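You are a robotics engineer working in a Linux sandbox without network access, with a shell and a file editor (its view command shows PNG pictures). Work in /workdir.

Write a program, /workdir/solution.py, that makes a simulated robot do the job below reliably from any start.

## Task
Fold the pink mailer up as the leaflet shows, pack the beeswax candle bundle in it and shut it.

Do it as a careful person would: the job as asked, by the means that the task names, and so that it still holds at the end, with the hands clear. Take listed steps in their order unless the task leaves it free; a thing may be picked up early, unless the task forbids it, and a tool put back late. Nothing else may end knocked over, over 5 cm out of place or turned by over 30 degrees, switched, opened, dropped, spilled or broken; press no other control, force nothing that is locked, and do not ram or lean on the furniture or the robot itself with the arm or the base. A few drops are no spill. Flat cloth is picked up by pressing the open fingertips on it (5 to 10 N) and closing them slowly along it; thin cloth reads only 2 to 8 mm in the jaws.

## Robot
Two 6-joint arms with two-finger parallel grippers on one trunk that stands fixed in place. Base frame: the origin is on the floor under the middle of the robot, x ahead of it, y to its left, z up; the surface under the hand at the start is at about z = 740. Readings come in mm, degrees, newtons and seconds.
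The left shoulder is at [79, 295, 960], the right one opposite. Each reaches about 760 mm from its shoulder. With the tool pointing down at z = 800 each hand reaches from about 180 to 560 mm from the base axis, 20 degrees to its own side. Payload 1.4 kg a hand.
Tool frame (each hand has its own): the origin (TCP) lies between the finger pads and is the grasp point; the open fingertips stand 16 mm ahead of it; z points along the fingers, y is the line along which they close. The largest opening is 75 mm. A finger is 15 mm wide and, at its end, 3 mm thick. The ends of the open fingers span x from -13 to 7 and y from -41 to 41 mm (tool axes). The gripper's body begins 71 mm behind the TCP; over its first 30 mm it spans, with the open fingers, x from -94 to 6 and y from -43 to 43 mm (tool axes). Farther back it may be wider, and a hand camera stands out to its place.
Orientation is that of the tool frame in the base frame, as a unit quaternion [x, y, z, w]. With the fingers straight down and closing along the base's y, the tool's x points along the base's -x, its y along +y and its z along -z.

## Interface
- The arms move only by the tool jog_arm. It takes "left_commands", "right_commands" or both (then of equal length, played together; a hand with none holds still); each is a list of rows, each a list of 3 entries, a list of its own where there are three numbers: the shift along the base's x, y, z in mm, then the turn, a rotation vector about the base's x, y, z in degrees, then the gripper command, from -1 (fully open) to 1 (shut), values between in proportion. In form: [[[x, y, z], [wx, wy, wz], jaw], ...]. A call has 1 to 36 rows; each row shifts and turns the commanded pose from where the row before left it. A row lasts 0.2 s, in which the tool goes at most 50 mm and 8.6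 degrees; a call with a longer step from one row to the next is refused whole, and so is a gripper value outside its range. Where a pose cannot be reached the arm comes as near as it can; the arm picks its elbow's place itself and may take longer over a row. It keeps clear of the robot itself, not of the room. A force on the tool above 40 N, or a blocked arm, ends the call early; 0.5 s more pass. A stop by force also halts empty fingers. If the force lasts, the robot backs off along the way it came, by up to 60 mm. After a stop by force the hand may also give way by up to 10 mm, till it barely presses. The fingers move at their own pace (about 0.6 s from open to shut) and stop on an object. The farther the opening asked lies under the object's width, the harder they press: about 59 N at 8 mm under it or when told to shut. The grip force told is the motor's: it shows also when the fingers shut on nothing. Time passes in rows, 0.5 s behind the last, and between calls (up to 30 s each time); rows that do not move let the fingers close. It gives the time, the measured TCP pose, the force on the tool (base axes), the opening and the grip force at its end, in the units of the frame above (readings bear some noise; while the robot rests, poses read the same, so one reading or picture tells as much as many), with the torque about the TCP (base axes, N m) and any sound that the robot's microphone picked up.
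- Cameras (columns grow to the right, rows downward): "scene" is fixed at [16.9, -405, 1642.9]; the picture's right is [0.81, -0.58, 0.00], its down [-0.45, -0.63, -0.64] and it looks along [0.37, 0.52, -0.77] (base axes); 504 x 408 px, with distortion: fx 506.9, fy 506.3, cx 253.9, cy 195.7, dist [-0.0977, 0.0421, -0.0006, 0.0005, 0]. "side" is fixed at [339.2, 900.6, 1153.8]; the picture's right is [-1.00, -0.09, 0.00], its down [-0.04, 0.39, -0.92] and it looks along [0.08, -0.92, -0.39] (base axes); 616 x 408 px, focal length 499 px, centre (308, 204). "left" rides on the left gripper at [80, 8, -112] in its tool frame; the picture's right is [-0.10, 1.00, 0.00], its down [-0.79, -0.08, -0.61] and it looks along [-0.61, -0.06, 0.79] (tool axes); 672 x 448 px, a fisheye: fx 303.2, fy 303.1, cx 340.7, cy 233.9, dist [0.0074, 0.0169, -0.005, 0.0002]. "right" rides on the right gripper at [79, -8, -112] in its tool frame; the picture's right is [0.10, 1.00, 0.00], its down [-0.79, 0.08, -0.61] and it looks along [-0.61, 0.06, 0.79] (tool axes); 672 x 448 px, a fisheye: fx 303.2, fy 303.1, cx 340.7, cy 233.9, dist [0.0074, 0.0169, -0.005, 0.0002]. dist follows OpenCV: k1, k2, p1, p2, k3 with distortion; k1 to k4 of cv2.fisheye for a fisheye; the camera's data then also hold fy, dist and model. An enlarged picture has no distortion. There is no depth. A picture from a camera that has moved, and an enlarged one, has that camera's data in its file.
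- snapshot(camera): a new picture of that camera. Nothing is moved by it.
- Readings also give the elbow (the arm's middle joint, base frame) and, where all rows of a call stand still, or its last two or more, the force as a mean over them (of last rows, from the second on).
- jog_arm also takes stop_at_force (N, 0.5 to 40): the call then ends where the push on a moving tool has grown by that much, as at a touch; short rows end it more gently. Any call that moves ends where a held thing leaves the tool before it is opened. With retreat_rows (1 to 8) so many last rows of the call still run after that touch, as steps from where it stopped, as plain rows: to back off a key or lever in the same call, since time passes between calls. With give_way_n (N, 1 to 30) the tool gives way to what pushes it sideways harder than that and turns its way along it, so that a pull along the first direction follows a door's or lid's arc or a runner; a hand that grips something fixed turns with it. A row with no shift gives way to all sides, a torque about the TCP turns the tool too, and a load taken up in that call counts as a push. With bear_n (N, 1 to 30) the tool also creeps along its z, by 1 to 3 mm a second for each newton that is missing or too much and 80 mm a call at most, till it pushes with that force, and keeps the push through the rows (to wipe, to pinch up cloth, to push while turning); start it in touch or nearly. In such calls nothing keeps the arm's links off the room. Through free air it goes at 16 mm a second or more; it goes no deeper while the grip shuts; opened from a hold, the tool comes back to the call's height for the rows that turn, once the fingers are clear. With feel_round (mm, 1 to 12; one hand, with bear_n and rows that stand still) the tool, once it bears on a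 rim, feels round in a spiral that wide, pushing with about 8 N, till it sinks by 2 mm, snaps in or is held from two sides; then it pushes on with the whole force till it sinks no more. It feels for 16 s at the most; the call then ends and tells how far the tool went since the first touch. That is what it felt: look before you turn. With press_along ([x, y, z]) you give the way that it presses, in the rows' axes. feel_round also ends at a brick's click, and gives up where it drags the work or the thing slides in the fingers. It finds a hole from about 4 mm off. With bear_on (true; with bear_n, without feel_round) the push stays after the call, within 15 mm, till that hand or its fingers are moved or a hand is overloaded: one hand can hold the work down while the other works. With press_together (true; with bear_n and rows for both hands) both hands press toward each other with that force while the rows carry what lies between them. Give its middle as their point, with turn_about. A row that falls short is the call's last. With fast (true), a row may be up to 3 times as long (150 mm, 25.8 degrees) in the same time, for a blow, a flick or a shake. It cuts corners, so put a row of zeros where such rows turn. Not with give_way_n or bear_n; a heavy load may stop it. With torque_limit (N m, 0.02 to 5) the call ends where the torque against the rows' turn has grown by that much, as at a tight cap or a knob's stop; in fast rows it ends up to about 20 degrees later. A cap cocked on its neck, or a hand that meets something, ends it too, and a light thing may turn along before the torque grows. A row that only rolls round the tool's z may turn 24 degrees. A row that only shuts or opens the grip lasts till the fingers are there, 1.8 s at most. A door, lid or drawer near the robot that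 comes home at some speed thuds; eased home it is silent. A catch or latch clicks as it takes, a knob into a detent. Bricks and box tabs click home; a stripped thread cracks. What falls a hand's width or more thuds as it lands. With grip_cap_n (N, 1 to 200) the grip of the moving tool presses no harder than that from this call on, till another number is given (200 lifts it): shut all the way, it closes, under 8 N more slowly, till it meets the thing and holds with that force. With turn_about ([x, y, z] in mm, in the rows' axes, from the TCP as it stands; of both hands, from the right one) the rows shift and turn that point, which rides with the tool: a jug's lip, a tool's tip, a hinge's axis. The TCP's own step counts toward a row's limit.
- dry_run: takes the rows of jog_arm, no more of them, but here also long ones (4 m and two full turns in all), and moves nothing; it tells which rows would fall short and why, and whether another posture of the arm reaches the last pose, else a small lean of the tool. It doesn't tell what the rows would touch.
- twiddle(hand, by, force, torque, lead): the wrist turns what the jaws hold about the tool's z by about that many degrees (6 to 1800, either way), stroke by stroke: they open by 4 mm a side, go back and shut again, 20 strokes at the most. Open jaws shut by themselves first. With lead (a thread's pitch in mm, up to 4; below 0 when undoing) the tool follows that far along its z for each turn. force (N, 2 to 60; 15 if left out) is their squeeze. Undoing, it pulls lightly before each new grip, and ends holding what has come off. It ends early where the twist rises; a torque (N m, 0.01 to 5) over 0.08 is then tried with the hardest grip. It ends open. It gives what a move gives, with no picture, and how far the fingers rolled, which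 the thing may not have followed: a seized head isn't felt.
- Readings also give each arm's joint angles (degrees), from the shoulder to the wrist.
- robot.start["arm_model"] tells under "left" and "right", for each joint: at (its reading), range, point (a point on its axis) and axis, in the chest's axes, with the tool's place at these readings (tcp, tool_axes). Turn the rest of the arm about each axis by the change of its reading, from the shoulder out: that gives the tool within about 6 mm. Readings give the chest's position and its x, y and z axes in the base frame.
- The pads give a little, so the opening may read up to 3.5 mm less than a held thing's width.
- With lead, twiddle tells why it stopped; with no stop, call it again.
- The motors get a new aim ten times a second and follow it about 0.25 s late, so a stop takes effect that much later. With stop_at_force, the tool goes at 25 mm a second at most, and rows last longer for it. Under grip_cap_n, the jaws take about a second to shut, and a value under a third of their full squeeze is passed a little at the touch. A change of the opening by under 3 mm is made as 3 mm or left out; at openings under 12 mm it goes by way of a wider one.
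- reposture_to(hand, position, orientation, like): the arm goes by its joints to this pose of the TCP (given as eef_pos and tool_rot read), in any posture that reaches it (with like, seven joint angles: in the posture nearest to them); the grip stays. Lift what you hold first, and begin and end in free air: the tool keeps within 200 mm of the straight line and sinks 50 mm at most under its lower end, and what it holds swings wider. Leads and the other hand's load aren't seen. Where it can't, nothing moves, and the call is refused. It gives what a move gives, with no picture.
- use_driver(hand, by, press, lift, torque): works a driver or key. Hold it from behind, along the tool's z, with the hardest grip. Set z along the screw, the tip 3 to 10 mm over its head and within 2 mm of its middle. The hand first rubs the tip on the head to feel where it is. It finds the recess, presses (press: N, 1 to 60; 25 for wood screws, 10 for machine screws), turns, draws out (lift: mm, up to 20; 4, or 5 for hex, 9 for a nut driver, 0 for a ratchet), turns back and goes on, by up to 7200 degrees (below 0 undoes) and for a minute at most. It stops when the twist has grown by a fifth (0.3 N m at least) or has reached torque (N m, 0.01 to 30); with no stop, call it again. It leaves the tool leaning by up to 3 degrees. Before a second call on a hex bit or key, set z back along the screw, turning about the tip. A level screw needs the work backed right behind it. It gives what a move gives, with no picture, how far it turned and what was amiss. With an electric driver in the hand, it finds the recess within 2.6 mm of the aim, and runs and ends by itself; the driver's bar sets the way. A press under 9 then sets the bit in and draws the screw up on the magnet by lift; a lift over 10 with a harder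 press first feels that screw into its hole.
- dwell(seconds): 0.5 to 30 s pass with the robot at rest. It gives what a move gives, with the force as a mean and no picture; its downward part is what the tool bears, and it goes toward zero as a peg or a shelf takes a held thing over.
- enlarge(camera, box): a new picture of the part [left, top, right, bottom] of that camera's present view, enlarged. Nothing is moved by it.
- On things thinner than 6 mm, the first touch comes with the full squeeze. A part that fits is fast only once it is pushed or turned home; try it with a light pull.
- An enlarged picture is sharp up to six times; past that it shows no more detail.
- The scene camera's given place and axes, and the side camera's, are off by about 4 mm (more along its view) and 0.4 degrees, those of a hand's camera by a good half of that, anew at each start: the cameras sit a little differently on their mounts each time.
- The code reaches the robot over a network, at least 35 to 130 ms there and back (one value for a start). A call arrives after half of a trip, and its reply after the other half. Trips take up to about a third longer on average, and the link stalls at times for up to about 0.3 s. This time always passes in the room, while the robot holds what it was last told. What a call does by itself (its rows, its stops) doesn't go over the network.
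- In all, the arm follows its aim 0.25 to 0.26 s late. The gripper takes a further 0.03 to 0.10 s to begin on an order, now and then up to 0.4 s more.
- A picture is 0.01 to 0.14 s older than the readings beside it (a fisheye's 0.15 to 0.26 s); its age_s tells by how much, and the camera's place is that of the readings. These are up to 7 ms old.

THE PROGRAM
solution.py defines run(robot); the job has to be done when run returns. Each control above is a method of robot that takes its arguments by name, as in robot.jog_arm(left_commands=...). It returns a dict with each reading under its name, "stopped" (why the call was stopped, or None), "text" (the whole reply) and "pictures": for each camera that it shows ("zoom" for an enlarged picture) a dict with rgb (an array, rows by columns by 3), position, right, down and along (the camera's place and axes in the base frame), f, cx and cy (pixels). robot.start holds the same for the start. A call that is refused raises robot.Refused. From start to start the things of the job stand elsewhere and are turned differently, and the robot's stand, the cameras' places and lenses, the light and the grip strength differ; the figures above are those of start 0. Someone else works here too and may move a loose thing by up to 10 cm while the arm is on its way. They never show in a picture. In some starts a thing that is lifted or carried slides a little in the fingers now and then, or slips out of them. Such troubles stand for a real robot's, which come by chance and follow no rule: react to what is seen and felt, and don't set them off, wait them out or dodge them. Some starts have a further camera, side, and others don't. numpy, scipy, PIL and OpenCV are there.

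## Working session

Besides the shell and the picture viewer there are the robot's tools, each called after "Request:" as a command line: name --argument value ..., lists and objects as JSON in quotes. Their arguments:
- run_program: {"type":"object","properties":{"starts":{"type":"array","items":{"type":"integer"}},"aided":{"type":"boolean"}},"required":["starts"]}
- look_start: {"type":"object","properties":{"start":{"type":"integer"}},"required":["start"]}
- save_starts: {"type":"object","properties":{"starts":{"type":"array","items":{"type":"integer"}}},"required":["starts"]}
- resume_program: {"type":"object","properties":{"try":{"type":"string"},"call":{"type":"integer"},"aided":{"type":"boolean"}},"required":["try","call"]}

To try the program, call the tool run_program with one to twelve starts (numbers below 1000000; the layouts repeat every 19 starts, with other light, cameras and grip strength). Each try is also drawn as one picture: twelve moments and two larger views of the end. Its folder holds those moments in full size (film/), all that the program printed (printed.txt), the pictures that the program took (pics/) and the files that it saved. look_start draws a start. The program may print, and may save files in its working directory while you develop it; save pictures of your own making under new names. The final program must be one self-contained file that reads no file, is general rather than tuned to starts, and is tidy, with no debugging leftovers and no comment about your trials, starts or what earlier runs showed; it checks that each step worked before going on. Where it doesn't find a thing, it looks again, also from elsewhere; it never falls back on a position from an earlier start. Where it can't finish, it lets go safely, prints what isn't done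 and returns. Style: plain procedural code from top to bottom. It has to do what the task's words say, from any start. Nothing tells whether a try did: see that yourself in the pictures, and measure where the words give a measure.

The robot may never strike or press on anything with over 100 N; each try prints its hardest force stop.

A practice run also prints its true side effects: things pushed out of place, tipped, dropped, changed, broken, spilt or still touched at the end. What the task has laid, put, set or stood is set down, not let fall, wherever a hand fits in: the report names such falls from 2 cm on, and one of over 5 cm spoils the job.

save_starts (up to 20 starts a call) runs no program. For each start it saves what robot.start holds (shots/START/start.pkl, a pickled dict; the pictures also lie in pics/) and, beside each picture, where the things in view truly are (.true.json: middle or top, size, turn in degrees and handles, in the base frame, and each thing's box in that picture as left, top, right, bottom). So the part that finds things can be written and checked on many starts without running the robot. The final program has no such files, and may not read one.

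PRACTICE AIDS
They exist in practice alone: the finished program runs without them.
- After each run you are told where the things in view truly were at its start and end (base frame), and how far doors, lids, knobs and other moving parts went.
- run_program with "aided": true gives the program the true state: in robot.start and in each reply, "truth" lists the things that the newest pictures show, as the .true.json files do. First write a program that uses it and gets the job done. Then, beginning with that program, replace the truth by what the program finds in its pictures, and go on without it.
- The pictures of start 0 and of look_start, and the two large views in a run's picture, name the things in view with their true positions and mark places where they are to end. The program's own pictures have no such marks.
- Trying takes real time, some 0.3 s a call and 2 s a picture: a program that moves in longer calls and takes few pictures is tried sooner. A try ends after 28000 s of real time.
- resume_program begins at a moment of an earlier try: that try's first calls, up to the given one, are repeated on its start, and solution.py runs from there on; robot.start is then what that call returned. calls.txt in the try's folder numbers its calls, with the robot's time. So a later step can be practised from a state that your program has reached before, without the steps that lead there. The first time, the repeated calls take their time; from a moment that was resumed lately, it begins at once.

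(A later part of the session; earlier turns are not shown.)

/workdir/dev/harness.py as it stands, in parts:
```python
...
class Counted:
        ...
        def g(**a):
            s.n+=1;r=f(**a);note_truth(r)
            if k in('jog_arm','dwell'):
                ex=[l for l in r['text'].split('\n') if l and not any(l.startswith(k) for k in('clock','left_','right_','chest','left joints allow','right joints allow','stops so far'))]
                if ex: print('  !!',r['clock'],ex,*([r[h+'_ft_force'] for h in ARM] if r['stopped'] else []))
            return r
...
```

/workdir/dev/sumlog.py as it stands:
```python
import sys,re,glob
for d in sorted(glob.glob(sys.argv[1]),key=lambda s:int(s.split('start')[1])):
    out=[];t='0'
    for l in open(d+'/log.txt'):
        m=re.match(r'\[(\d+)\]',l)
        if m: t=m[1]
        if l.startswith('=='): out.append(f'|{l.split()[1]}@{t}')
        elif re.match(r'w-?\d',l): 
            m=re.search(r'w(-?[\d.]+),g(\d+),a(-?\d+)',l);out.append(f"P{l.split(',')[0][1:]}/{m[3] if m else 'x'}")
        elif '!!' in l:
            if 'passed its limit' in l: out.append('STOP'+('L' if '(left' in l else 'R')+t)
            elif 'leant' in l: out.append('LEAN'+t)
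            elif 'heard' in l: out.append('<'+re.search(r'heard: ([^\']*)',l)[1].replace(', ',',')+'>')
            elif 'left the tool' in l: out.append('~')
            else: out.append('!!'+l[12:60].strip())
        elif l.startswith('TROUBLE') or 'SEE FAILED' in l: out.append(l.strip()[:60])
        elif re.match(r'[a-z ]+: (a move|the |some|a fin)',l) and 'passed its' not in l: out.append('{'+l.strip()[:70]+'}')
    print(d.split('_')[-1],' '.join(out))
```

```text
truly, at the start (base frame, mm): pink mailer middle [323.0, 268.0, 741.0], turned -90.0 degrees; beeswax candle bundle middle [485.0, -208.0, 757.0], turned -54.0 degrees; pink mailer inside top [327.0, 268.0, 743.0], turned -90.0 degrees; pink mailer front wall middle [244.0, 267.0, 741.0], turned to 0.0 degrees (shut 90.0, open 0.0); pink mailer left front ear middle [244.0, 383.0, 741.0], turned to -0.0 degrees (shut 90.0, open 0.0); pink mailer left outer wall middle [322.0, 389.0, 741.0], turned to -0.0 degrees (shut 90.0, open 0.0); pink mailer back wall middle [403.0, 268.0, 741.0], turned to -0.0 degrees (shut 90.0, open 0.0); pink mailer right front ear middle [246.0, 151.0, 741.0], turned to -0.0 degrees (shut 90.0, open 0.0); pink mailer left wall top middle [322.0, 418.0, 741.0], turned to 0.0 degrees (shut 90.0, open 0.0); pink mailer right outer wall middle [324.0, 146.0, 741.0], turned to -0.0 degrees (shut 90.0, open 0.0); pink mailer left back ear middle [400.0, 384.0, 741.0], turned to 0.0 degrees (shut 90.0, open 0.0); pink mailer left inner wall middle [322.0, 446.0, 741.0], turned to 0.0 degrees (shut 90.0, open 0.0); pink mailer right wall top middle [324.0, 117.0, 741.0], turned to 0.0 degrees (shut 90.0, open 0.0); pink mailer right back ear middle [402.0, 152.0, 741.0], turned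 to 0.0 degrees (shut 90.0, open 0.0); pink mailer right inner wall middle [324.0, 89.0, 741.0], turned to 0.0 degrees (shut 90.0, open 0.0); pink mailer lid middle [481.0, 269.0, 741.0], turned to -0.0 degrees (shut 90.0, open 0.0)
truly, at the end (base frame, mm): pink mailer middle [291.0, 95.0, 742.0], turned 3.0 degrees; beeswax candle bundle middle [398.0, -349.0, 757.0], turned -1.0 degrees; pink mailer inside top [291.0, 99.0, 743.0], turned 3.0 degrees; pink mailer tuck flap middle [277.0, 326.0, 742.0], turned to 0.6 degrees (shut 90.0, open 0.0); pink mailer lid middle [281.0, 252.0, 742.0], turned to 0.2 degrees (shut 90.0, open 0.0); pink mailer right lid wing middle [384.0, 259.0, 746.0], turned to 14.3 degrees (shut 90.0, open 0.0); pink mailer left lid wing middle [179.0, 247.0, 742.0], turned to 1.0 degrees (shut 90.0, open 0.0); pink mailer back wall middle [286.0, 174.0, 741.0], turned to 0.2 degrees (shut 90.0, open 0.0); pink mailer right back ear middle [402.0, 180.0, 742.0], turned to 0.4 degrees (shut 90.0, open 0.0); pink mailer left back ear middle [171.0, 166.0, 742.0], turned to 0.7 degrees (shut 90.0, open 0.0); pink mailer right outer wall middle [412.0, 102.0, 742.0], turned to 0.0 degrees (shut 90.0, open 0.0); pink mailer right wall top middle [441.0, 104.0, 742.0], turned to -0.0 degrees (shut 90.0, open 0.0); pink mailer right inner wall middle [469.0, 105.0, 742.0], turned to -0.1 degrees (shut 90.0, open 0.0); pink mailer left outer wall middle [170.0, 87.0, 741.0], turned to -1.6 degrees (shut 90.0, open 0.0); pink mailer front wall middle [294.0, 40.0, 767.0], turned to 87.9 degrees (shut 90.0, open 0.0); pink mailer left wall top middle [141.0, 86.0, 740.0], turned to 0.3 degrees (shut 90.0, open 0.0)
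truly, parts that move: pink mailer front wall turns from 90 (shut) to 0 (open) degrees: 0 at the start, 0 to 148.1 on the way, 87.9 at the end; pink mailer left front ear turns from 90 (shut) to 0 (open) degrees: -0 at the start, -27.8 to 1 on the way, -13 at the end; pink mailer left outer wall turns from 90 (shut) to 0 (open) degrees: -0 at the start, -1.9 to -0 on the way, -1.6 at the end; pink mailer back wall turns from 90 (shut) to 0 (open) degrees: -0 at the start, -0.2 to 3 on the way, 0.2 at the end; pink mailer right front ear turns from 90 (shut) to 0 (open) degrees: -0 at the start, -27.8 to 0.1 on the way, -13 at the end; pink mailer left wall top turns from 90 (shut) to 0 (open) degrees: 0 at the start, 0 to 0.6 on the way, 0.3 at the end; pink mailer right outer wall turns from 90 (shut) to 0 (open) degrees: -0 at the start, -0 to 1.1 on the way, 0 at the end; pink mailer left back ear turns from 90 (shut) to 0 (open) degrees: 0 at the start, 0 to 1.3 on the way, 0.7 at the end
raise_back TROUBLE folding the back did not work

start 7: the program ran to its end; ended at 1247 s after 694 calls; force stops 1, the hardest at 40 N; side effects: none; picture: runs/095_start7/film.png
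truly, at the start (base frame, mm): pink mailer middle [303.0, -69.0, 741.0], turned -13.0 degrees; beeswax candle bundle middle [368.0, -263.0, 757.0], turned -169.0 degrees; pink mailer inside top [304.0, -65.0, 743.0], turned -13.0 degrees; pink mailer back wall middle [321.0, 8.0, 741.0], turned to -0.0 degrees (shut 90.0, open 0.0); pink mailer left back ear middle [208.0, 33.0, 741.0], turned to 0.0 degrees (shut 90.0, open 0.0); pink mailer lid middle [338.0, 84.0, 741.0], turned to -0.0 degrees (shut 90.0, open 0.0); pink mailer left outer wall middle [184.0, -42.0, 741.0], turned to -0.0 degrees (shut 90.0, open 0.0); pink mailer left lid wing middle [238.0, 109.0, 741.0], turned to 0.0 degrees (shut 90.0, open 0.0); pink mailer left wall top middle [156.0, -35.0, 741.0], turned to -0.0 degrees (shut 90.0, open 0.0); pink mailer left inner wall middle [129.0, -29.0, 741.0], turned to -0.0 degrees (shut 90.0, open 0.0); pink mailer front wall middle [285.0, -146.0, 741.0], turned to 0.0 degrees (shut 90.0, open 0.0); pink mailer right back ear middle [433.0, -19.0, 741.0], turned to 0.0 degrees (shut 90.0, open 0.0); pink mailer left front ear middle [172.0, -119.0, 741.0], turned to -0.0 degrees (shut 90.0, open 0.0); pink mailer tuck flap middle [355.0, 157.0, 741.0], turned to -0.0 degrees (shut 90.0, open 0.0); pink mailer right lid wing middle [439.0, 62.0, 741.0], turned to 0.0 degrees (shut 90.0, open 0.0); pink mailer right outer wall middle [421.0, -97.0, 741.0], turned to -0.0 degrees (shut 90.0, open 0.0)
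truly, at the end (base frame, mm): pink mailer middle [336.0, -68.0, 741.0], turned -109.0 degrees; beeswax candle bundle middle [338.0, -78.0, 760.0], turned -110.0 degrees; pink mailer inside top [340.0, -70.0, 743.0], turned -109.0 degrees; pink mailer right lid wing middle [344.0, -161.0, 847.0], turned to 87.9 degrees (shut 90.0, open 0.0); pink mailer right wall top middle [305.0, -156.0, 793.0], turned to 84.2 degrees (shut 90.0, open 0.0); pink mailer right back ear middle [334.0, -166.0, 766.0], turned to 89.5 degrees (shut 90.0, open 0.0); pink mailer right outer wall middle [304.0, -159.0, 767.0], turned to 89.5 degrees (shut 90.0, open 0.0); pink mailer right inner wall middle [306.0, -152.0, 768.0], turned to 95.0 degrees (shut 90.0, open 0.0); pink mailer right front ear middle [276.0, -145.0, 766.0], turned to 89.5 degrees (shut 90.0, open 0.0); pink mailer tuck flap middle [374.0, -82.0, 908.0], turned to 61.6 degrees (shut 90.0, open 0.0); pink mailer lid middle [389.0, -87.0, 845.0], turned to -2.4 degrees (shut 90.0, open 0.0); pink mailer back wall middle [387.0, -86.0, 767.0], turned to 89.7 degrees (shut 90.0, open 0.0); pink mailer front wall middle [285.0, -50.0, 767.0], turned to 89.6 degrees (shut 90.0, open 0.0); pink mailer left lid wing middle [401.0, 0.0, 847.0], turned to 86.8 degrees (shut 90.0, open 0.0); pink mailer left wall top middle [367.0, 19.0, 793.0], turned to 85.3 degrees (shut 90.0, open 0.0); pink mailer left inner wall middle [366.0, 16.0, 768.0], turned to 93.8 degrees (shut 90.0, open 0.0)
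truly, parts that move: pink mailer back wall turns from 90 (shut) to 0 (open) degrees: -0 at the start, -0.1 to 142.8 on the way, 89.7 at the end; pink mailer left back ear turns from 90 (shut) to 0 (open) degrees: 0 at the start, -14.1 to 141.9 on the way, 89.5 at the end; pink mailer lid turns from 90 (shut) to 0 (open) degrees: -0 at the start, -39 to 17.2 on the way, -2.4 at the end; pink mailer left outer wall turns from 90 (shut) to 0 (open) degrees: -0 at the start, -0 to 90.5 on the way, 89.5 at the end; pink mailer left lid wing turns from 90 (shut) to 0 (open) degrees: 0 at the start, 0 to 148.3 on the way, 86.8 at the end; pink mailer left wall top turns from 90 (shut) to 0 (open) degrees: -0 at the start, -0.1 to 106.5 on the way, 85.3 at the end; pink mailer left inner wall turns from 90 (shut) to 0 (open) degrees: -0 at the start, -1.6 to 108 on the way, 93.8 at the end; pink mailer front wall turns from 90 (shut) to 0 (open) degrees: 0 at the start, 0 to 147.5 on the way, 89.6 at the end

start 9: the program ran to its end; ended at 1690 s after 878 calls; force stops 1, the hardest at 40 N; side effects: none; picture: runs/095_start9/film.png
truly, at the start (base frame, mm): pink mailer middle [312.0, 97.0, 741.0], turned -147.0 degrees; beeswax candle bundle middle [338.0, -238.0, 757.0], turned -25.0 degrees; pink mailer inside top [314.0, 93.0, 743.0], turned -147.0 degrees; pink mailer right lid wing middle [313.0, -92.0, 741.0], turned to 0.0 degrees (shut 90.0, open 0.0); pink mailer front wall middle [269.0, 163.0, 741.0], turned to 0.0 degrees (shut 90.0, open 0.0); pink mailer back wall middle [356.0, 30.0, 741.0], turned to -0.0 degrees (shut 90.0, open 0.0); pink mailer right back ear middle [258.0, -32.0, 741.0], turned to 0.0 degrees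 (shut 90.0, open 0.0); pink mailer lid middle [398.0, -35.0, 741.0], turned to -0.0 degrees (shut 90.0, open 0.0); pink mailer left outer wall middle [414.0, 163.0, 741.0], turned to -0.0 degrees (shut 90.0, open 0.0); pink mailer tuck flap middle [438.0, -98.0, 741.0], turned to -0.0 degrees (shut 90.0, open 0.0); pink mailer right outer wall middle [210.0, 30.0, 741.0], turned to -0.0 degrees (shut 90.0, open 0.0); pink mailer left front ear middle [367.0, 225.0, 741.0], turned to -0.0 degrees (shut 90.0, open 0.0); pink mailer right front ear middle [173.0, 99.0, 741.0], turned to -0.0 degrees (shut 90.0, open 0.0); pink mailer left back ear middle [452.0, 94.0, 741.0], turned to 0.0 degrees (shut 90.0, open 0.0); pink mailer left wall top middle [438.0, 179.0, 741.0], turned to 0.0 degrees (shut 90.0, open 0.0); pink mailer right wall top middle [186.0, 15.0, 741.0], turned to 0.0 degrees (shut 90.0, open 0.0)
truly, at the end (base frame, mm): pink mailer middle [391.0, 18.0, 741.0], turned -93.0 degrees; beeswax candle bundle middle [393.0, 13.0, 760.0], turned 89.0 degrees; pink mailer inside top [395.0, 18.0, 743.0], turned -93.0 degrees; pink mailer right wall top middle [386.0, -75.0, 793.0], turned to 84.7 degrees (shut 90.0, open 0.0); pink mailer right front ear middle [355.0, -73.0, 766.0], turned to 89.5 degrees (shut 90.0, open 0.0); pink mailer right outer wall middle [386.0, -78.0, 767.0], turned to 89.5 degrees (shut 90.0, open 0.0); pink mailer right inner wall middle [386.0, -71.0, 768.0], turned to 94.5 degrees (shut 90.0, open 0.0); pink mailer right lid wing middle [387.0, -66.0, 772.0], turned to 91.4 degrees (shut 90.0, open 0.0); pink mailer right back ear middle [416.0, -76.0, 765.0], turned to 89.5 degrees (shut 90.0, open 0.0); pink mailer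 left wall top middle [396.0, 110.0, 793.0], turned to 86.1 degrees (shut 90.0, open 0.0); pink mailer left front ear middle [366.0, 112.0, 766.0], turned to 89.5 degrees (shut 90.0, open 0.0); pink mailer left outer wall middle [397.0, 114.0, 767.0], turned to 89.4 degrees (shut 90.0, open 0.0); pink mailer left inner wall middle [396.0, 107.0, 768.0], turned to 93.1 degrees (shut 90.0, open 0.0); pink mailer left lid wing middle [396.0, 102.0, 772.0], turned to 89.6 degrees (shut 90.0, open 0.0); pink mailer left back ear middle [426.0, 109.0, 765.0], turned to 89.5 degrees (shut 90.0, open 0.0); pink mailer lid middle [392.0, 18.0, 790.0], turned to 91.4 degrees (shut 90.0, open 0.0)
truly, parts that move: pink mailer right lid wing turns from 90 (shut) to 0 (open) degrees: 0 at the start, -5.3 to 156.1 on the way, 91.4 at the end; pink mailer front wall turns from 90 (shut) to 0 (open) degrees: 0 at the start, 0 to 147.7 on the way, 89.3 at the end; pink mailer back wall turns from 90 (shut) to 0 (open) degrees: -0 at the start, -0.1 to 146.3 on the way, 91.2 at the end; pink mailer right back ear turns from 90 (shut) to 0 (open) degrees: 0 at the start, -26.4 to 145.4 on the way, 89.5 at the end; pink mailer lid turns from 90 (shut) to 0 (open) degrees: -0 at the start, -38.8 to 91.4 on the way, 91.4 at the end; pink mailer left outer wall turns from 90 (shut) to 0 (open) degrees: -0 at the start, -0 to 90.5 on the way, 89.4 at the end; pink mailer tuck flap turns from 90 (shut) to 0 (open) degrees: -0 at the start, -48.8 to 114.4 on the way, 88.1 at the end; pink mailer right outer wall turns from 90 (shut) to 0 (open) degrees: -0 at the start, -5.7 to 90.5 on the way, 89.5 at the end

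start 13: the program ran to its end; ended at 1230 s after 705 calls; force stops 0; side effects: none; picture: runs/095_start13/film.png
truly, at the start (base frame, mm): pink mailer middle [398.0, 123.0, 741.0], turned -82.0 degrees; beeswax candle bundle middle [503.0, -161.0, 757.0], turned 23.0 degrees; pink mailer inside top [402.0, 124.0, 743.0], turned -82.0 degrees; pink mailer left front ear middle [304.0, 227.0, 741.0], turned to -0.0 degrees (shut 90.0, open 0.0); pink mailer left outer wall middle [381.0, 244.0, 741.0], turned to -0.0 degrees (shut 90.0, open 0.0); pink mailer left wall top middle [377.0, 272.0, 741.0], turned to 0.0 degrees (shut 90.0, open 0.0); pink mailer left inner wall middle [373.0, 300.0, 741.0], turned to 0.0 degrees (shut 90.0, open 0.0); pink mailer front wall middle [320.0, 112.0, 741.0], turned to 0.0 degrees (shut 90.0, open 0.0); pink mailer left back ear middle [459.0, 249.0, 741.0], turned to 0.0 degrees (shut 90.0, open 0.0); pink mailer back wall middle [477.0, 135.0, 741.0], turned to -0.0 degrees (shut 90.0, open 0.0); pink mailer left lid wing middle [541.0, 248.0, 741.0], turned to 0.0 degrees (shut 90.0, open 0.0); pink mailer right front ear middle [337.0, -2.0, 741.0], turned to -0.0 degrees (shut 90.0, open 0.0); pink mailer lid middle [554.0, 146.0, 741.0], turned to -0.0 degrees (shut 90.0, open 0.0); pink mailer right outer wall middle [415.0, 3.0, 741.0], turned to -0.0 degrees (shut 90.0, open 0.0); pink mailer right back ear middle [492.0, 20.0, 741.0], turned to 0.0 degrees (shut 90.0, open 0.0); pink mailer right wall top middle [419.0, -25.0, 741.0], turned to 0.0 degrees (shut 90.0, open 0.0)
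truly, at the end (base frame, mm): pink mailer middle [379.0, -1.0, 741.0], turned -89.0 degrees; beeswax candle bundle middle [392.0, -9.0, 760.0], turned 91.0 degrees; pink mailer inside top [383.0, -1.0, 743.0], turned -89.0 degrees; pink mailer right wall top middle [381.0, -93.0, 793.0], turned to 87.2 degrees (shut 90.0, open 0.0); pink mailer right front ear middle [350.0, -94.0, 766.0], turned to 89.5 degrees (shut 90.0, open 0.0); pink mailer right outer wall middle [381.0, -97.0, 767.0], turned to 89.4 degrees (shut 90.0, open 0.0); pink mailer right inner wall middle [381.0, -90.0, 768.0], turned to 91.9 degrees (shut 90.0, open 0.0); pink mailer right lid wing middle [381.0, -85.0, 772.0], turned to 89.6 degrees (shut 90.0, open 0.0); pink mailer right back ear middle [411.0, -93.0, 765.0], turned to 89.5 degrees (shut 90.0, open 0.0); pink mailer left wall top middle [377.0, 92.0, 793.0], turned to 86.1 degrees (shut 90.0, open 0.0); pink mailer left front ear middle [346.0, 91.0, 766.0], turned to 89.5 degrees (shut 90.0, open 0.0); pink mailer left outer wall middle [377.0, 95.0, 767.0], turned to 89.4 degrees (shut 90.0, open 0.0); pink mailer left inner wall middle [377.0, 88.0, 768.0], turned to 93.1 degrees (shut 90.0, open 0.0); pink mailer left lid wing middle [377.0, 84.0, 772.0], turned to 88.7 degrees (shut 90.0, open 0.0); pink mailer left back ear middle [407.0, 92.0, 765.0], turned to 89.5 degrees (shut 90.0, open 0.0); pink mailer lid middle [380.0, -1.0, 790.0], turned to 91.5 degrees (shut 90.0, open 0.0)
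truly, parts that move: pink mailer left front ear turns from 90 (shut) to 0 (open) degrees: -0 at the start, -24.9 to 148.4 on the way, 89.5 at the end; pink mailer left outer wall turns from 90 (shut) to 0 (open) degrees: -0 at the start, -1.6 to 90.5 on the way, 89.4 at the end; pink mailer left wall top turns from 90 (shut) to 0 (open) degrees: 0 at the start, -0.1 to 107.9 on the way, 86.1 at the end; pink mailer left inner wall turns from 90 (shut) to 0 (open) degrees: 0 at the start, 0 to 112.1 on the way, 93.1 at the end; pink mailer front wall turns from 90 (shut) to 0 (open) degrees: 0 at the start, 0 to 147 on the way, 89.4 at the end; pink mailer left back ear turns from 90 (shut) to 0 (open) degrees: 0 at the start, -30.5 to 143.3 on the way, 89.5 at the end; pink mailer back wall turns from 90 (shut) to 0 (open) degrees: -0 at the start, -0 to 147.5 on the way, 91 at the end; pink mailer left lid wing turns from 90 (shut) to 0 (open) degrees: 0 at the start, -1.5 to 148.9 on the way, 88.7 at the end

start 14: the program ran to its end; ended at 1846 s after 1033 calls; force stops 1, the hardest at 40 N; side effects: none; picture: runs/095_start14/film.png
truly, at the start (base frame, mm): pink mailer middle [479.0, 18.0, 741.0], turned -118.0 degrees; beeswax candle bundle middle [478.0, -241.0, 757.0], turned 111.0 degrees; pink mailer inside top [483.0, 16.0, 743.0], turned -118.0 degrees; pink mailer right inner wall middle [395.0, -139.0, 741.0], turned to 0.0 degrees (shut 90.0, open 0.0); pink mailer right wall top middle [408.0, -114.0, 741.0], turned to 0.0 degrees (shut 90.0, open 0.0); pink mailer right outer wall middle [422.0, -89.0, 741.0], turned to -0.0 degrees (shut 90.0, open 0.0); pink mailer front wall middle [409.0, 56.0, 741.0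], turned to 0.0 degrees (shut 90.0, open 0.0); pink mailer right back ear middle [494.0, -121.0, 741.0], turned to 0.0 degrees (shut 90.0, open 0.0); pink mailer right front ear middle [356.0, -47.0, 741.0], turned to -0.0 degrees (shut 90.0, open 0.0); pink mailer left front ear middle [465.0, 157.0, 741.0], turned to -0.0 degrees (shut 90.0, open 0.0); pink mailer right lid wing middle [571.0, -147.0, 741.0], turned to 0.0 degrees (shut 90.0, open 0.0); pink mailer left outer wall middle [536.0, 125.0, 741.0], turned to -0.0 degrees (shut 90.0, open 0.0); pink mailer back wall middle [549.0, -19.0, 741.0], turned to -0.0 degrees (shut 90.0, open 0.0); pink mailer left wall top middle [550.0, 151.0, 741.0], turned to 0.0 degrees (shut 90.0, open 0.0); pink mailer left inner wall middle [563.0, 176.0, 741.0], turned to 0.0 degrees (shut 90.0, open 0.0); pink mailer lid middle [618.0, -56.0, 741.0], turned to -0.0 degrees (shut 90.0, open 0.0)
truly, at the end (base frame, mm): pink mailer middle [388.0, 11.0, 741.0], turned -84.0 degrees; beeswax candle bundle middle [393.0, 0.0, 760.0], turned -85.0 degrees; pink mailer inside top [392.0, 12.0, 743.0], turned -84.0 degrees; pink mailer left back ear middle [409.0, 107.0, 766.0], turned to 89.4 degrees (shut 90.0, open 0.0); pink mailer left outer wall middle [378.0, 107.0, 767.0], turned to 89.4 degrees (shut 90.0, open 0.0); pink mailer left wall top middle [378.0, 103.0, 793.0], turned to 88.3 degrees (shut 90.0, open 0.0); pink mailer left inner wall middle [379.0, 100.0, 768.0], turned to 90.8 degrees (shut 90.0, open 0.0); pink mailer left front ear middle [347.0, 100.0, 766.0], turned to 89.4 degrees (shut 90.0, open 0.0); pink mailer tuck flap middle [472.0, 20.0, 910.0], turned to 47.8 degrees (shut 90.0, open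 0.0); pink mailer left lid wing middle [436.0, 102.0, 849.0], turned to 87.2 degrees (shut 90.0, open 0.0); pink mailer lid middle [462.0, 19.0, 841.0], turned to -21.1 degrees (shut 90.0, open 0.0); pink mailer right lid wing middle [457.0, -72.0, 849.0], turned to 71.0 degrees (shut 90.0, open 0.0); pink mailer back wall middle [442.0, 17.0, 767.0], turned to 89.3 degrees (shut 90.0, open 0.0); pink mailer front wall middle [334.0, 5.0, 767.0], turned to 89.1 degrees (shut 90.0, open 0.0); pink mailer right wall top middle [399.0, -81.0, 793.0], turned to 84.4 degrees (shut 90.0, open 0.0); pink mailer right inner wall middle [398.0, -77.0, 768.0], turned to 94.8 degrees (shut 90.0, open 0.0)
truly, parts that move: pink mailer right inner wall turns from 90 (shut) to 0 (open) degrees: 0 at the start, 0 to 109.7 on the way, 94.8 at the end; pink mailer right wall top turns from 90 (shut) to 0 (open) degrees: 0 at the start, -0.1 to 99.9 on the way, 84.4 at the end; pink mailer right outer wall turns from 90 (shut) to 0 (open) degrees: -0 at the start, -6.2 to 90.5 on the way, 89.5 at the end; pink mailer front wall turns from 90 (shut) to 0 (open) degrees: 0 at the start, 0 to 147.5 on the way, 89.1 at the end; pink mailer right back ear turns from 90 (shut) to 0 (open) degrees: 0 at the start, -12.1 to 143.4 on the way, 89.5 at the end; pink mailer right front ear turns from 90 (shut) to 0 (open) degrees: -0 at the start, -26.6 to 151.9 on the way, 89.5 at the end; pink mailer left front ear turns from 90 (shut) to 0 (open) degrees: -0 at the start, -26.6 to 143.5 on the way, 89.4 at the end; pink mailer right lid wing turns from 90 (shut) to 0 (open) degrees: 0 at the start, -1.4 to 149.8 on the way, 71 at the end
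close_mailer TROUBLE something is in the way of the left hand

start 15: the program ran to its end; ended at 1110 s after 615 calls; force stops 0; side effects: none; picture: runs/095_start15/film.png
truly, at the start (base frame, mm): pink mailer middle [269.0, 149.0, 741.0], turned -49.0 degrees; beeswax candle bundle middle [242.0, -292.0, 757.0], turned 159.0 degrees; pink mailer inside top [272.0, 152.0, 743.0], turned -49.0 degrees; pink mailer back wall middle [329.0, 202.0, 741.0], turned to -0.0 degrees (shut 90.0, open 0.0); pink mailer lid middle [388.0, 254.0, 741.0], turned to -0.0 degrees (shut 90.0, open 0.0); pink mailer right back ear middle [405.0, 114.0, 741.0], turned to 0.0 degrees (shut 90.0, open 0.0); pink mailer right lid wing middle [456.0, 177.0, 741.0], turned to 0.0 degrees (shut 90.0, open 0.0); pink mailer right outer wall middle [350.0, 58.0, 741.0], turned to -0.0 degrees (shut 90.0, open 0.0); pink mailer left back ear middle [251.0, 288.0, 741.0], turned to 0.0 degrees (shut 90.0, open 0.0); pink mailer left lid wing middle [320.0, 332.0, 741.0], turned to 0.0 degrees (shut 90.0, open 0.0); pink mailer tuck flap middle [443.0, 302.0, 741.0], turned to -0.0 degrees (shut 90.0, open 0.0); pink mailer right wall top middle [369.0, 37.0, 741.0], turned to 0.0 degrees (shut 90.0, open 0.0); pink mailer left outer wall middle [189.0, 241.0, 741.0], turned to -0.0 degrees (shut 90.0, open 0.0); pink mailer front wall middle [210.0, 97.0, 741.0], turned to 0.0 degrees (shut 90.0, open 0.0); pink mailer right front ear middle [287.0, 11.0, 741.0], turned to -0.0 degrees (shut 90.0, open 0.0); pink mailer right inner wall middle [387.0, 15.0, 741.0], turned to 0.0 degrees (shut 90.0, open 0.0)
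truly, at the end (base frame, mm): pink mailer middle [403.0, 1.0, 741.0], turned -88.0 degrees; beeswax candle bundle middle [406.0, -7.0, 760.0], turned -90.0 degrees; pink mailer inside top [407.0, 1.0, 743.0], turned -88.0 degrees; pink mailer right wall top middle [407.0, -92.0, 793.0], turned to 84.2 degrees (shut 90.0, open 0.0); pink mailer right front ear middle [376.0, -93.0, 766.0], turned to 89.5 degrees (shut 90.0, open 0.0); pink mailer right outer wall middle [407.0, -95.0, 767.0], turned to 89.5 degrees (shut 90.0, open 0.0); pink mailer right inner wall middle [407.0, -88.0, 768.0], turned to 94.9 degrees (shut 90.0, open 0.0); pink mailer right lid wing middle [407.0, -84.0, 772.0], turned to 89.7 degrees (shut 90.0, open 0.0); pink mailer right back ear middle [437.0, -91.0, 765.0], turned to 89.5 degrees (shut 90.0, open 0.0); pink mailer left wall top middle [400.0, 93.0, 793.0], turned to 89.4 degrees (shut 90.0, open 0.0); pink mailer left outer wall middle [400.0, 97.0, 767.0], turned to 89.4 degrees (shut 90.0, open 0.0); pink mailer left inner wall middle [400.0, 89.0, 768.0], turned to 89.8 degrees (shut 90.0, open 0.0); pink mailer left lid wing middle [400.0, 85.0, 772.0], turned to 88.7 degrees (shut 90.0, open 0.0); pink mailer left back ear middle [430.0, 94.0, 765.0], turned to 89.5 degrees (shut 90.0, open 0.0); pink mailer front wall middle [349.0, -2.0, 767.0], turned to 89.3 degrees (shut 90.0, open 0.0); pink mailer tuck flap middle [352.0, -2.0, 766.0], turned to 88.1 degrees (shut 90.0, open 0.0)
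truly, parts that move: pink mailer back wall turns from 90 (shut) to 0 (open) degrees: -0 at the start, -0.2 to 147.6 on the way, 91.2 at the end; pink mailer lid turns from 90 (shut) to 0 (open) degrees: -0 at the start, -34.5 to 91.4 on the way, 91.3 at the end; pink mailer right back ear turns from 90 (shut) to 0 (open) degrees: 0 at the start, -27.1 to 144.9 on the way, 89.5 at the end; pink mailer right lid wing turns from 90 (shut) to 0 (open) degrees: 0 at the start, 0 to 153 on the way, 89.7 at the end; pink mailer right outer wall turns from 90 (shut) to 0 (open) degrees: -0 at the start, -0 to 90.5 on the way, 89.5 at the end; pink mailer left back ear turns from 90 (shut) to 0 (open) degrees: 0 at the start, -27.1 to 146.1 on the way, 89.5 at the end; pink mailer left lid wing turns from 90 (shut) to 0 (open) degrees: 0 at the start, 0 to 149 on the way, 88.7 at the end; pink mailer tuck flap turns from 90 (shut) to 0 (open) degrees: -0 at the start, -45 to 111.9 on the way, 88.1 at the end

start 17: the program ran to its end; ended at 1831 s after 885 calls; force stops 0; side effects: none; picture: runs/095_start17/film.png
truly, at the start (base frame, mm): pink mailer middle [321.0, 130.0, 741.0], turned -59.0 degrees; beeswax candle bundle middle [433.0, -94.0, 757.0], turned -164.0 degrees; pink mailer inside top [324.0, 132.0, 743.0], turned -59.0 degrees; pink mailer left back ear middle [327.0, 270.0, 741.0], turned to 0.0 degrees (shut 90.0, open 0.0); pink mailer left outer wall middle [257.0, 234.0, 741.0], turned to -0.0 degrees (shut 90.0, open 0.0); pink mailer left wall top middle [242.0, 259.0, 741.0], turned to 0.0 degrees (shut 90.0, open 0.0); pink mailer left inner wall middle [228.0, 283.0, 741.0], turned to 0.0 degrees (shut 90.0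, open 0.0); pink mailer left lid wing middle [403.0, 301.0, 741.0], turned to 0.0 degrees (shut 90.0, open 0.0); pink mailer back wall middle [389.0, 172.0, 741.0], turned to -0.0 degrees (shut 90.0, open 0.0); pink mailer left front ear middle [194.0, 188.0, 741.0], turned to -0.0 degrees (shut 90.0, open 0.0); pink mailer lid middle [455.0, 212.0, 741.0], turned to -0.0 degrees (shut 90.0, open 0.0); pink mailer front wall middle [253.0, 89.0, 741.0], turned to 0.0 degrees (shut 90.0, open 0.0); pink mailer tuck flap middle [519.0, 251.0, 741.0], turned to -0.0 degrees (shut 90.0, open 0.0); pink mailer right back ear middle [448.0, 72.0, 741.0], turned to 0.0 degrees (shut 90.0, open 0.0); pink mailer right outer wall middle [384.0, 26.0, 741.0], turned to -0.0 degrees (shut 90.0, open 0.0); pink mailer right lid wing middle [510.0, 125.0, 741.0], turned to 0.0 degrees (shut 90.0, open 0.0)
truly, at the end (base frame, mm): pink mailer middle [387.0, -3.0, 741.0], turned -89.0 degrees; beeswax candle bundle middle [389.0, -12.0, 760.0], turned -89.0 degrees; pink mailer inside top [391.0, -2.0, 743.0], turned -89.0 degrees; pink mailer right wall top middle [389.0, -95.0, 793.0], turned to 84.3 degrees (shut 90.0, open 0.0); pink mailer right front ear middle [358.0, -96.0, 766.0], turned to 89.5 degrees (shut 90.0, open 0.0); pink mailer right outer wall middle [389.0, -99.0, 767.0], turned to 89.5 degrees (shut 90.0, open 0.0); pink mailer right inner wall middle [388.0, -91.0, 768.0], turned to 94.8 degrees (shut 90.0, open 0.0); pink mailer right lid wing middle [389.0, -87.0, 772.0], turned to 88.8 degrees (shut 90.0, open 0.0); pink mailer right back ear middle [419.0, -95.0, 765.0], turned to 89.5 degrees (shut 90.0, open 0.0); pink mailer left wall top middle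 [385.0, 90.0, 793.0], turned to 86.8 degrees (shut 90.0, open 0.0); pink mailer left front ear middle [355.0, 90.0, 766.0], turned to 89.5 degrees (shut 90.0, open 0.0); pink mailer left outer wall middle [385.0, 93.0, 767.0], turned to 89.4 degrees (shut 90.0, open 0.0); pink mailer left inner wall middle [385.0, 86.0, 768.0], turned to 92.4 degrees (shut 90.0, open 0.0); pink mailer left lid wing middle [386.0, 82.0, 772.0], turned to 88.8 degrees (shut 90.0, open 0.0); pink mailer left back ear middle [415.0, 91.0, 765.0], turned to 89.5 degrees (shut 90.0, open 0.0); pink mailer lid middle [388.0, -3.0, 790.0], turned to 91.4 degrees (shut 90.0, open 0.0)
truly, parts that move: pink mailer left back ear turns from 90 (shut) to 0 (open) degrees: 0 at the start, -17.4 to 145 on the way, 89.5 at the end; pink mailer left outer wall turns from 90 (shut) to 0 (open) degrees: -0 at the start, -1.6 to 90.6 on the way, 89.4 at the end; pink mailer left wall top turns from 90 (shut) to 0 (open) degrees: 0 at the start, -0.1 to 110.3 on the way, 86.8 at the end; pink mailer left inner wall turns from 90 (shut) to 0 (open) degrees: 0 at the start, -0.1 to 111.9 on the way, 92.4 at the end; pink mailer left lid wing turns from 90 (shut) to 0 (open) degrees: 0 at the start, -2.2 to 148.6 on the way, 88.8 at the end; pink mailer back wall turns from 90 (shut) to 0 (open) degrees: -0 at the start, -0.1 to 144 on the way, 91.1 at the end; pink mailer left front ear turns from 90 (shut) to 0 (open) degrees: -0 at the start, -27.8 to 146.8 on the way, 89.5 at the end; pink mailer lid turns from 90 (shut) to 0 (open) degrees: -0 at the start, -32.5 to 91.4 on the way, 91.4 at the end
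```

```bash
cd /workdir && cp -r src src_095 && python3 - <<'E'
import re
s=open('dev/sumlog.py').read()
s=s.replace('''m=re.search(r'w(-?[\\d.]+),g(\\d+),a(-?\\d+)',l);out.append(f"P{l.split(',')[0][1:]}/{m[3] if m else 'x'}")''','''m=re.search(r' a(-?\\d+) ',l);out.append(f"P{m[1] if m else 'x'}")''')
open('dev/sumlog.py','w').write(s)
E
python3 dev/sumlog.py 'runs/095_*'
```

```text
start0 |find_mailer@2 |calibrate@40 |clear_bundle@63 Px P22 P56 ~ |bring_blank@274 |cal2@308 |raise_front@340 P12 P62 |raise_back@474 |raise_back2@520 |turn_mailer@540 |ears1@597 |fold_ears@724 ~ ~ ~ ~ SEE FAILED 93 right [100.  38.] ~ STOPL1053 ~ ~ ~ <click,click> |side1@1229 ~ <click,click> |side2@1388 |fold_lid_flaps@1568 |pack_bundle@1610 ~ |close_mailer@1704
start1 |find_mailer@4 |calibrate@38 |clear_bundle@60 P53 P78 P0 P8 P48 P73 ~ |bring_blank@278 |cal2@311 |raise_front@342 P10 P58 ~ ~ |raise_back@482 |raise_back2@527 |turn_mailer@546 |ears1@602 |fold_ears@685 ~ ~ LEAN779 ~ ~ ~ ~ <click,click> |side1@893 ~ <click,click> |side2@1000 |fold_lid_flaps@1159 SEE FAILED 90 right [101.  76.] |pack_bundle@1206 SEE FAILED 92 left [131.  60.] |close_mailer@1325
start2 |find_mailer@3 |calibrate@38 |clear_bundle@57 STOPL57 P2 P61 |bring_blank@198 |cal2@230 P0 P9 P53 |raise_front@347 P19 P63 |raise_back@480 |raise_back2@524 |turn_mailer@542 |ears1@597 |fold_ears@736 ~ ~ {locking the right wall: something is in the way of the right hand} LEAN931 ~ ~ STOPL1068 ~ ~ <click,click> |side1@1159 ~ ~ ~ ~ ~ <click,click> |side2@1364 |fold_lid_flaps@1514 SEE FAILED 130 right [ 43. 120.] SEE FAILED 131 right [62. 86.] |pack_bundle@1583 LEAN1583 LEAN1583 ~ |close_mailer@1676
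start3 |find_mailer@3 |calibrate@36 |clear_bundle@56 P4 P55 ~ |bring_blank@152 |cal2@183 Px P0 P0 P0 Px P6 P10 P53 |raise_front@444 {folding the tuck: the tuck is out of reach} {folding the tuck: the tuck is out of reach} {folding the tuck: the tuck is out of reach} {folding the tuck: the tuck is out of reach} {folding the tuck: the tuck is out of reach} {folding the tuck: the tuck is out of reach} {folding the tuck: the tuck is out of reach} {folding the tuck: the tuck is out of reach} {folding the tuck: the tuck is out of reach} {folding the tuck: the tuck is out of reach} {folding the tuck: the tuck is out of reach} {folding the tuck: the tuck is out of reach} {folding the tuck: the tuck is out of reach} {folding the tuck: the tuck is out of reach} {folding the tuck: the tuck is out of reach} {folding the tuck: the tuck is out of reach} {folding the tuck: the tuck is out of reach} {folding the tuck: the tuck is out of reach} {folding the tuck: the tuck is out of reach} {folding the tuck: the tuck is out of reach} {folding the tuck: the tuck is out of reach}
start4 |find_mailer@4 |calibrate@39 |clear_bundle@61 P53 P78 |bring_blank@158 |cal2@191 P9 P55 ~ |raise_front@292 {folding the tuck: the tuck is out of reach} {folding the tuck: the tuck is out of reach} {folding the tuck: the tuck is out of reach} {folding the tuck: the tuck is out of reach} {folding the tuck: the tuck is out of reach} P54 |raise_back@488 |raise_back2@534 |turn_mailer@553 |ears1@609 |fold_ears@736 ~ <click,click> |side1@866 ~ ~ <click,click> |side2@1002 |fold_lid_flaps@1160 SEE FAILED 105 right [89. 82.] SEE FAILED 106 right [ 78. 104.] |pack_bundle@1234 |close_mailer@1330
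start6 |find_mailer@2 |calibrate@35 |clear_bundle@56 P8 P51 P70 |bring_blank@189 |cal2@222 P7 P52 P63 |raise_front@352 {folding the tuck: the tuck is out of reach} {folding the tuck: the tuck is out of reach} {folding the tuck: the tuck is out of reach} {folding the tuck: the tuck is out of reach} {folding the tuck: the tuck is out of reach} {folding the tuck: the tuck is out of reach} {folding the tuck: the tuck is out of reach} {folding the tuck: the tuck is out of reach} {folding the tuck: the tuck is out of reach} {folding the tuck: the tuck is out of reach} {folding the tuck: the tuck is out of reach} {folding the tuck: the tuck is out of reach} {folding the tuck: the tuck is out of reach} {folding the tuck: the tuck is out of reach} {folding the tuck: the tuck is out of reach} {folding the tuck: the tuck is out of reach} {folding the tuck: the tuck is out of reach} {folding the tuck: the tuck is out of reach} {folding the tuck: the tuck is out of reach} {folding the tuck: the tuck is out of reach} {folding the tuck: the tuck is out of reach} {folding the tuck: the tuck is out of reach} {folding the tuck: the tuck is out of reach} {folding the tuck: the tuck is out of reach} {folding the tuck: the tuck is out of reach} {folding the tuck: the tuck is out of reach} {folding the tuck: the tuck is out of reach} {folding the tuck: the tuck is out of reach} {folding the tuck: the tuck is out of reach} {folding the tuck: the tuck is out of reach} {folding the tuck: the tuck is out of reach} {folding the tuck: the tuck is out of reach} {folding the tuck: the tuck is out of reach} {folding the tuck: the tuck is out of reach} {folding the tuck: the tuck is out of reach} {folding the tuck: the tuck is out of reach} {folding the tuck: the tuck is out of reach} {folding the tuck: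 the tuck is out of reach} {folding the tuck: the tuck is out of reach} {folding the tuck: the tuck is out of reach} {folding the tuck: the tuck is out of reach} {folding the tuck: the tuck is out of reach} {folding the tuck: the tuck is out of reach} {folding the tuck: the tuck is out of reach} {folding the tuck: the tuck is out of reach} {folding the tuck: the tuck is out of reach} {folding the tuck: the tuck is out of reach} {folding the tuck: the tuck is out of reach} {folding the tuck: the tuck is out of reach} {folding the tuck: the tuck is out of reach} {folding the tuck: the tuck is out of reach} {folding the tuck: the tuck is out of reach} {folding the tuck: the tuck is out of reach} {folding the tuck: the tuck is out of reach} {folding the tuck: the tuck is out of reach} {folding the tuck: the tuck is out of reach} {folding the tuck: the tuck is out of reach} {folding the tuck: the tuck is out of reach} {folding the tuck: the tuck is out of reach} {folding the tuck: the tuck is out of reach} {folding the tuck: the tuck is out of reach} {folding the tuck: the tuck is out of reach} {folding the tuck: the tuck is out of reach} {folding the tuck: the tuck is out of reach} {folding the tuck: the tuck is out of reach} {folding the tuck: the tuck is out of reach} {folding the tuck: the tuck is out of reach} {folding the tuck: the tuck is out of reach} {folding the tuck: the tuck is out of reach} {folding the tuck: the tuck is out of reach} {folding the tuck: the tuck is out of reach} {folding the tuck: the tuck is out of reach} {folding the tuck: the tuck is out of reach} {folding the tuck: the tuck is out of reach} {folding the tuck: the tuck is out of reach} {folding the tuck: the tuck is out of reach} {folding the tuck: the tuck is out of reach} {folding the tuck: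 the tuck is out of reach} {folding the tuck: the tuck is out of reach} {folding the tuck: the tuck is out of reach} {folding the tuck: the tuck is out of reach} TROUBLE folding the back did not work
start7 |find_mailer@4 |calibrate@40 |clear_bundle@59 P11 P44 P47 P51 ~ STOPR185 |bring_blank@247 |cal2@280 ~ |raise_front@312 P13 P60 |raise_back@445 |raise_back2@490 |turn_mailer@509 |ears1@564 |fold_ears@686 ~ ~ ~ <click,click> |side1@834 ~ ~ ~ <click,click> |side2@967 |fold_lid_flaps@1123 |pack_bundle@1163 |close_mailer@1247
start9 |find_mailer@3 |calibrate@38 |clear_bundle@58 P2 P59 |bring_blank@177 |cal2@210 P7 P51 P76 |raise_front@323 P16 P60 |raise_back@458 |raise_back2@502 |turn_mailer@520 |ears1@575 |fold_ears@703 ~ STOPL819 ~ {locking the right wall: something is in the way of the right hand} LEAN868 LEAN868 SEE FAILED 88 right [85. 48.] {locking the right wall: something is in the way of the right hand} LEAN979 LEAN979 {locking the right wall: something is in the way of the right hand} ~ <click,click> |side1@1159 ~ ~ ~ <click,click> |side2@1272 SEE FAILED 122 right [71. 26.] SEE FAILED 123 right [82. 35.] |fold_lid_flaps@1507 SEE FAILED 130 right [136.  86.] SEE FAILED 131 right [116.  65.] |pack_bundle@1595 ~ |close_mailer@1690
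start13 |find_mailer@2 |calibrate@36 ~ {laying the bundle aside: a move ended early: stopped in row 6 (right h} |clear_bundle@83 P53 P64 |bring_blank@198 |cal2@230 P9 P56 ~ |raise_front@324 Px P64 |raise_back@461 |raise_back2@532 |turn_mailer@550 |ears1@604 |fold_ears@685 ~ <click,click> |side1@775 ~ ~ <click,click> |side2@882 |fold_lid_flaps@1034 SEE FAILED 81 left [26. 29.] SEE FAILED 82 left [33. 23.] SEE FAILED 84 left [14. 78.] {turning the mailer: the left hand cannot reach [454. -11. 834.]} |pack_bundle@1142 |close_mailer@1230
start14 |find_mailer@3 |calibrate@38 |clear_bundle@58 STOPL58 P5 P57 |bring_blank@213 |cal2@245 P10 P57 |raise_front@342 P54 {folding the back: the left hand cannot reach [341. 121. 976.]} SEE FAILED 40 left [143.  82.] SEE FAILED 43 left [42. 23.] SEE FAILED 44 left [62. 19.] P-12 P-12 P-12 P-12 P-12 P-12 P-12 P-12 P-12 |raise_back@756 |raise_back2@1015 |turn_mailer@1034 |ears1@1106 |fold_ears@1249 ~ ~ ~ <click,click> ~ |side1@1387 ~ ~ ~ <click,click> |side2@1542 {turning the mailer: something is in the way of the left hand} !!["right hand out of reach, approached as far as {folding the tuck: a move ended early: out of reach} |fold_lid_flaps@1813 |pack_bundle@1842 TROUBLE something is in the way of the left hand
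start15 |find_mailer@3 |calibrate@38 |clear_bundle@57 P12 P54 |bring_blank@203 |cal2@235 |raise_front@266 P13 P63 |raise_back@398 |raise_back2@442 |turn_mailer@462 |ears1@518 |fold_ears@599 ~ ~ <click,click> |side1@692 ~ ~ <click,click> |side2@823 |fold_lid_flaps@982 |pack_bundle@1022 |close_mailer@1110
start17 |find_mailer@2 |calibrate@38 |clear_bundle@59 P16 P57 |bring_blank@195 |cal2@229 |raise_front@261 P18 P61 |raise_back@403 |raise_back2@451 |turn_mailer@471 SEE FAILED 44 left [33. 19.] |ears1@572 |fold_ears@711 ~ ~ ~ {locking the right wall: something is in the way of the right hand} LEAN903 SEE FAILED 89 right [105.  53.] SEE FAILED 91 left [41. 12.] ~ ~ SEE FAILED 96 right [81. 46.] SEE FAILED 97 right [91. 41.] SEE FAILED 105 right [95. 40.] SEE FAILED 106 right [93. 44.] ~ ~ SEE FAILED 114 right [97. 39.] SEE FAILED 115 right [97. 41.] ~ ~ ~ SEE FAILED 121 right [94. 41.] SEE FAILED 122 right [95. 49.] <click,click> |side1@1338 ~ ~ ~ ~ <click,click> |side2@1532 |fold_lid_flaps@1691 |pack_bundle@1734 ~ ~ |close_mailer@1830
```

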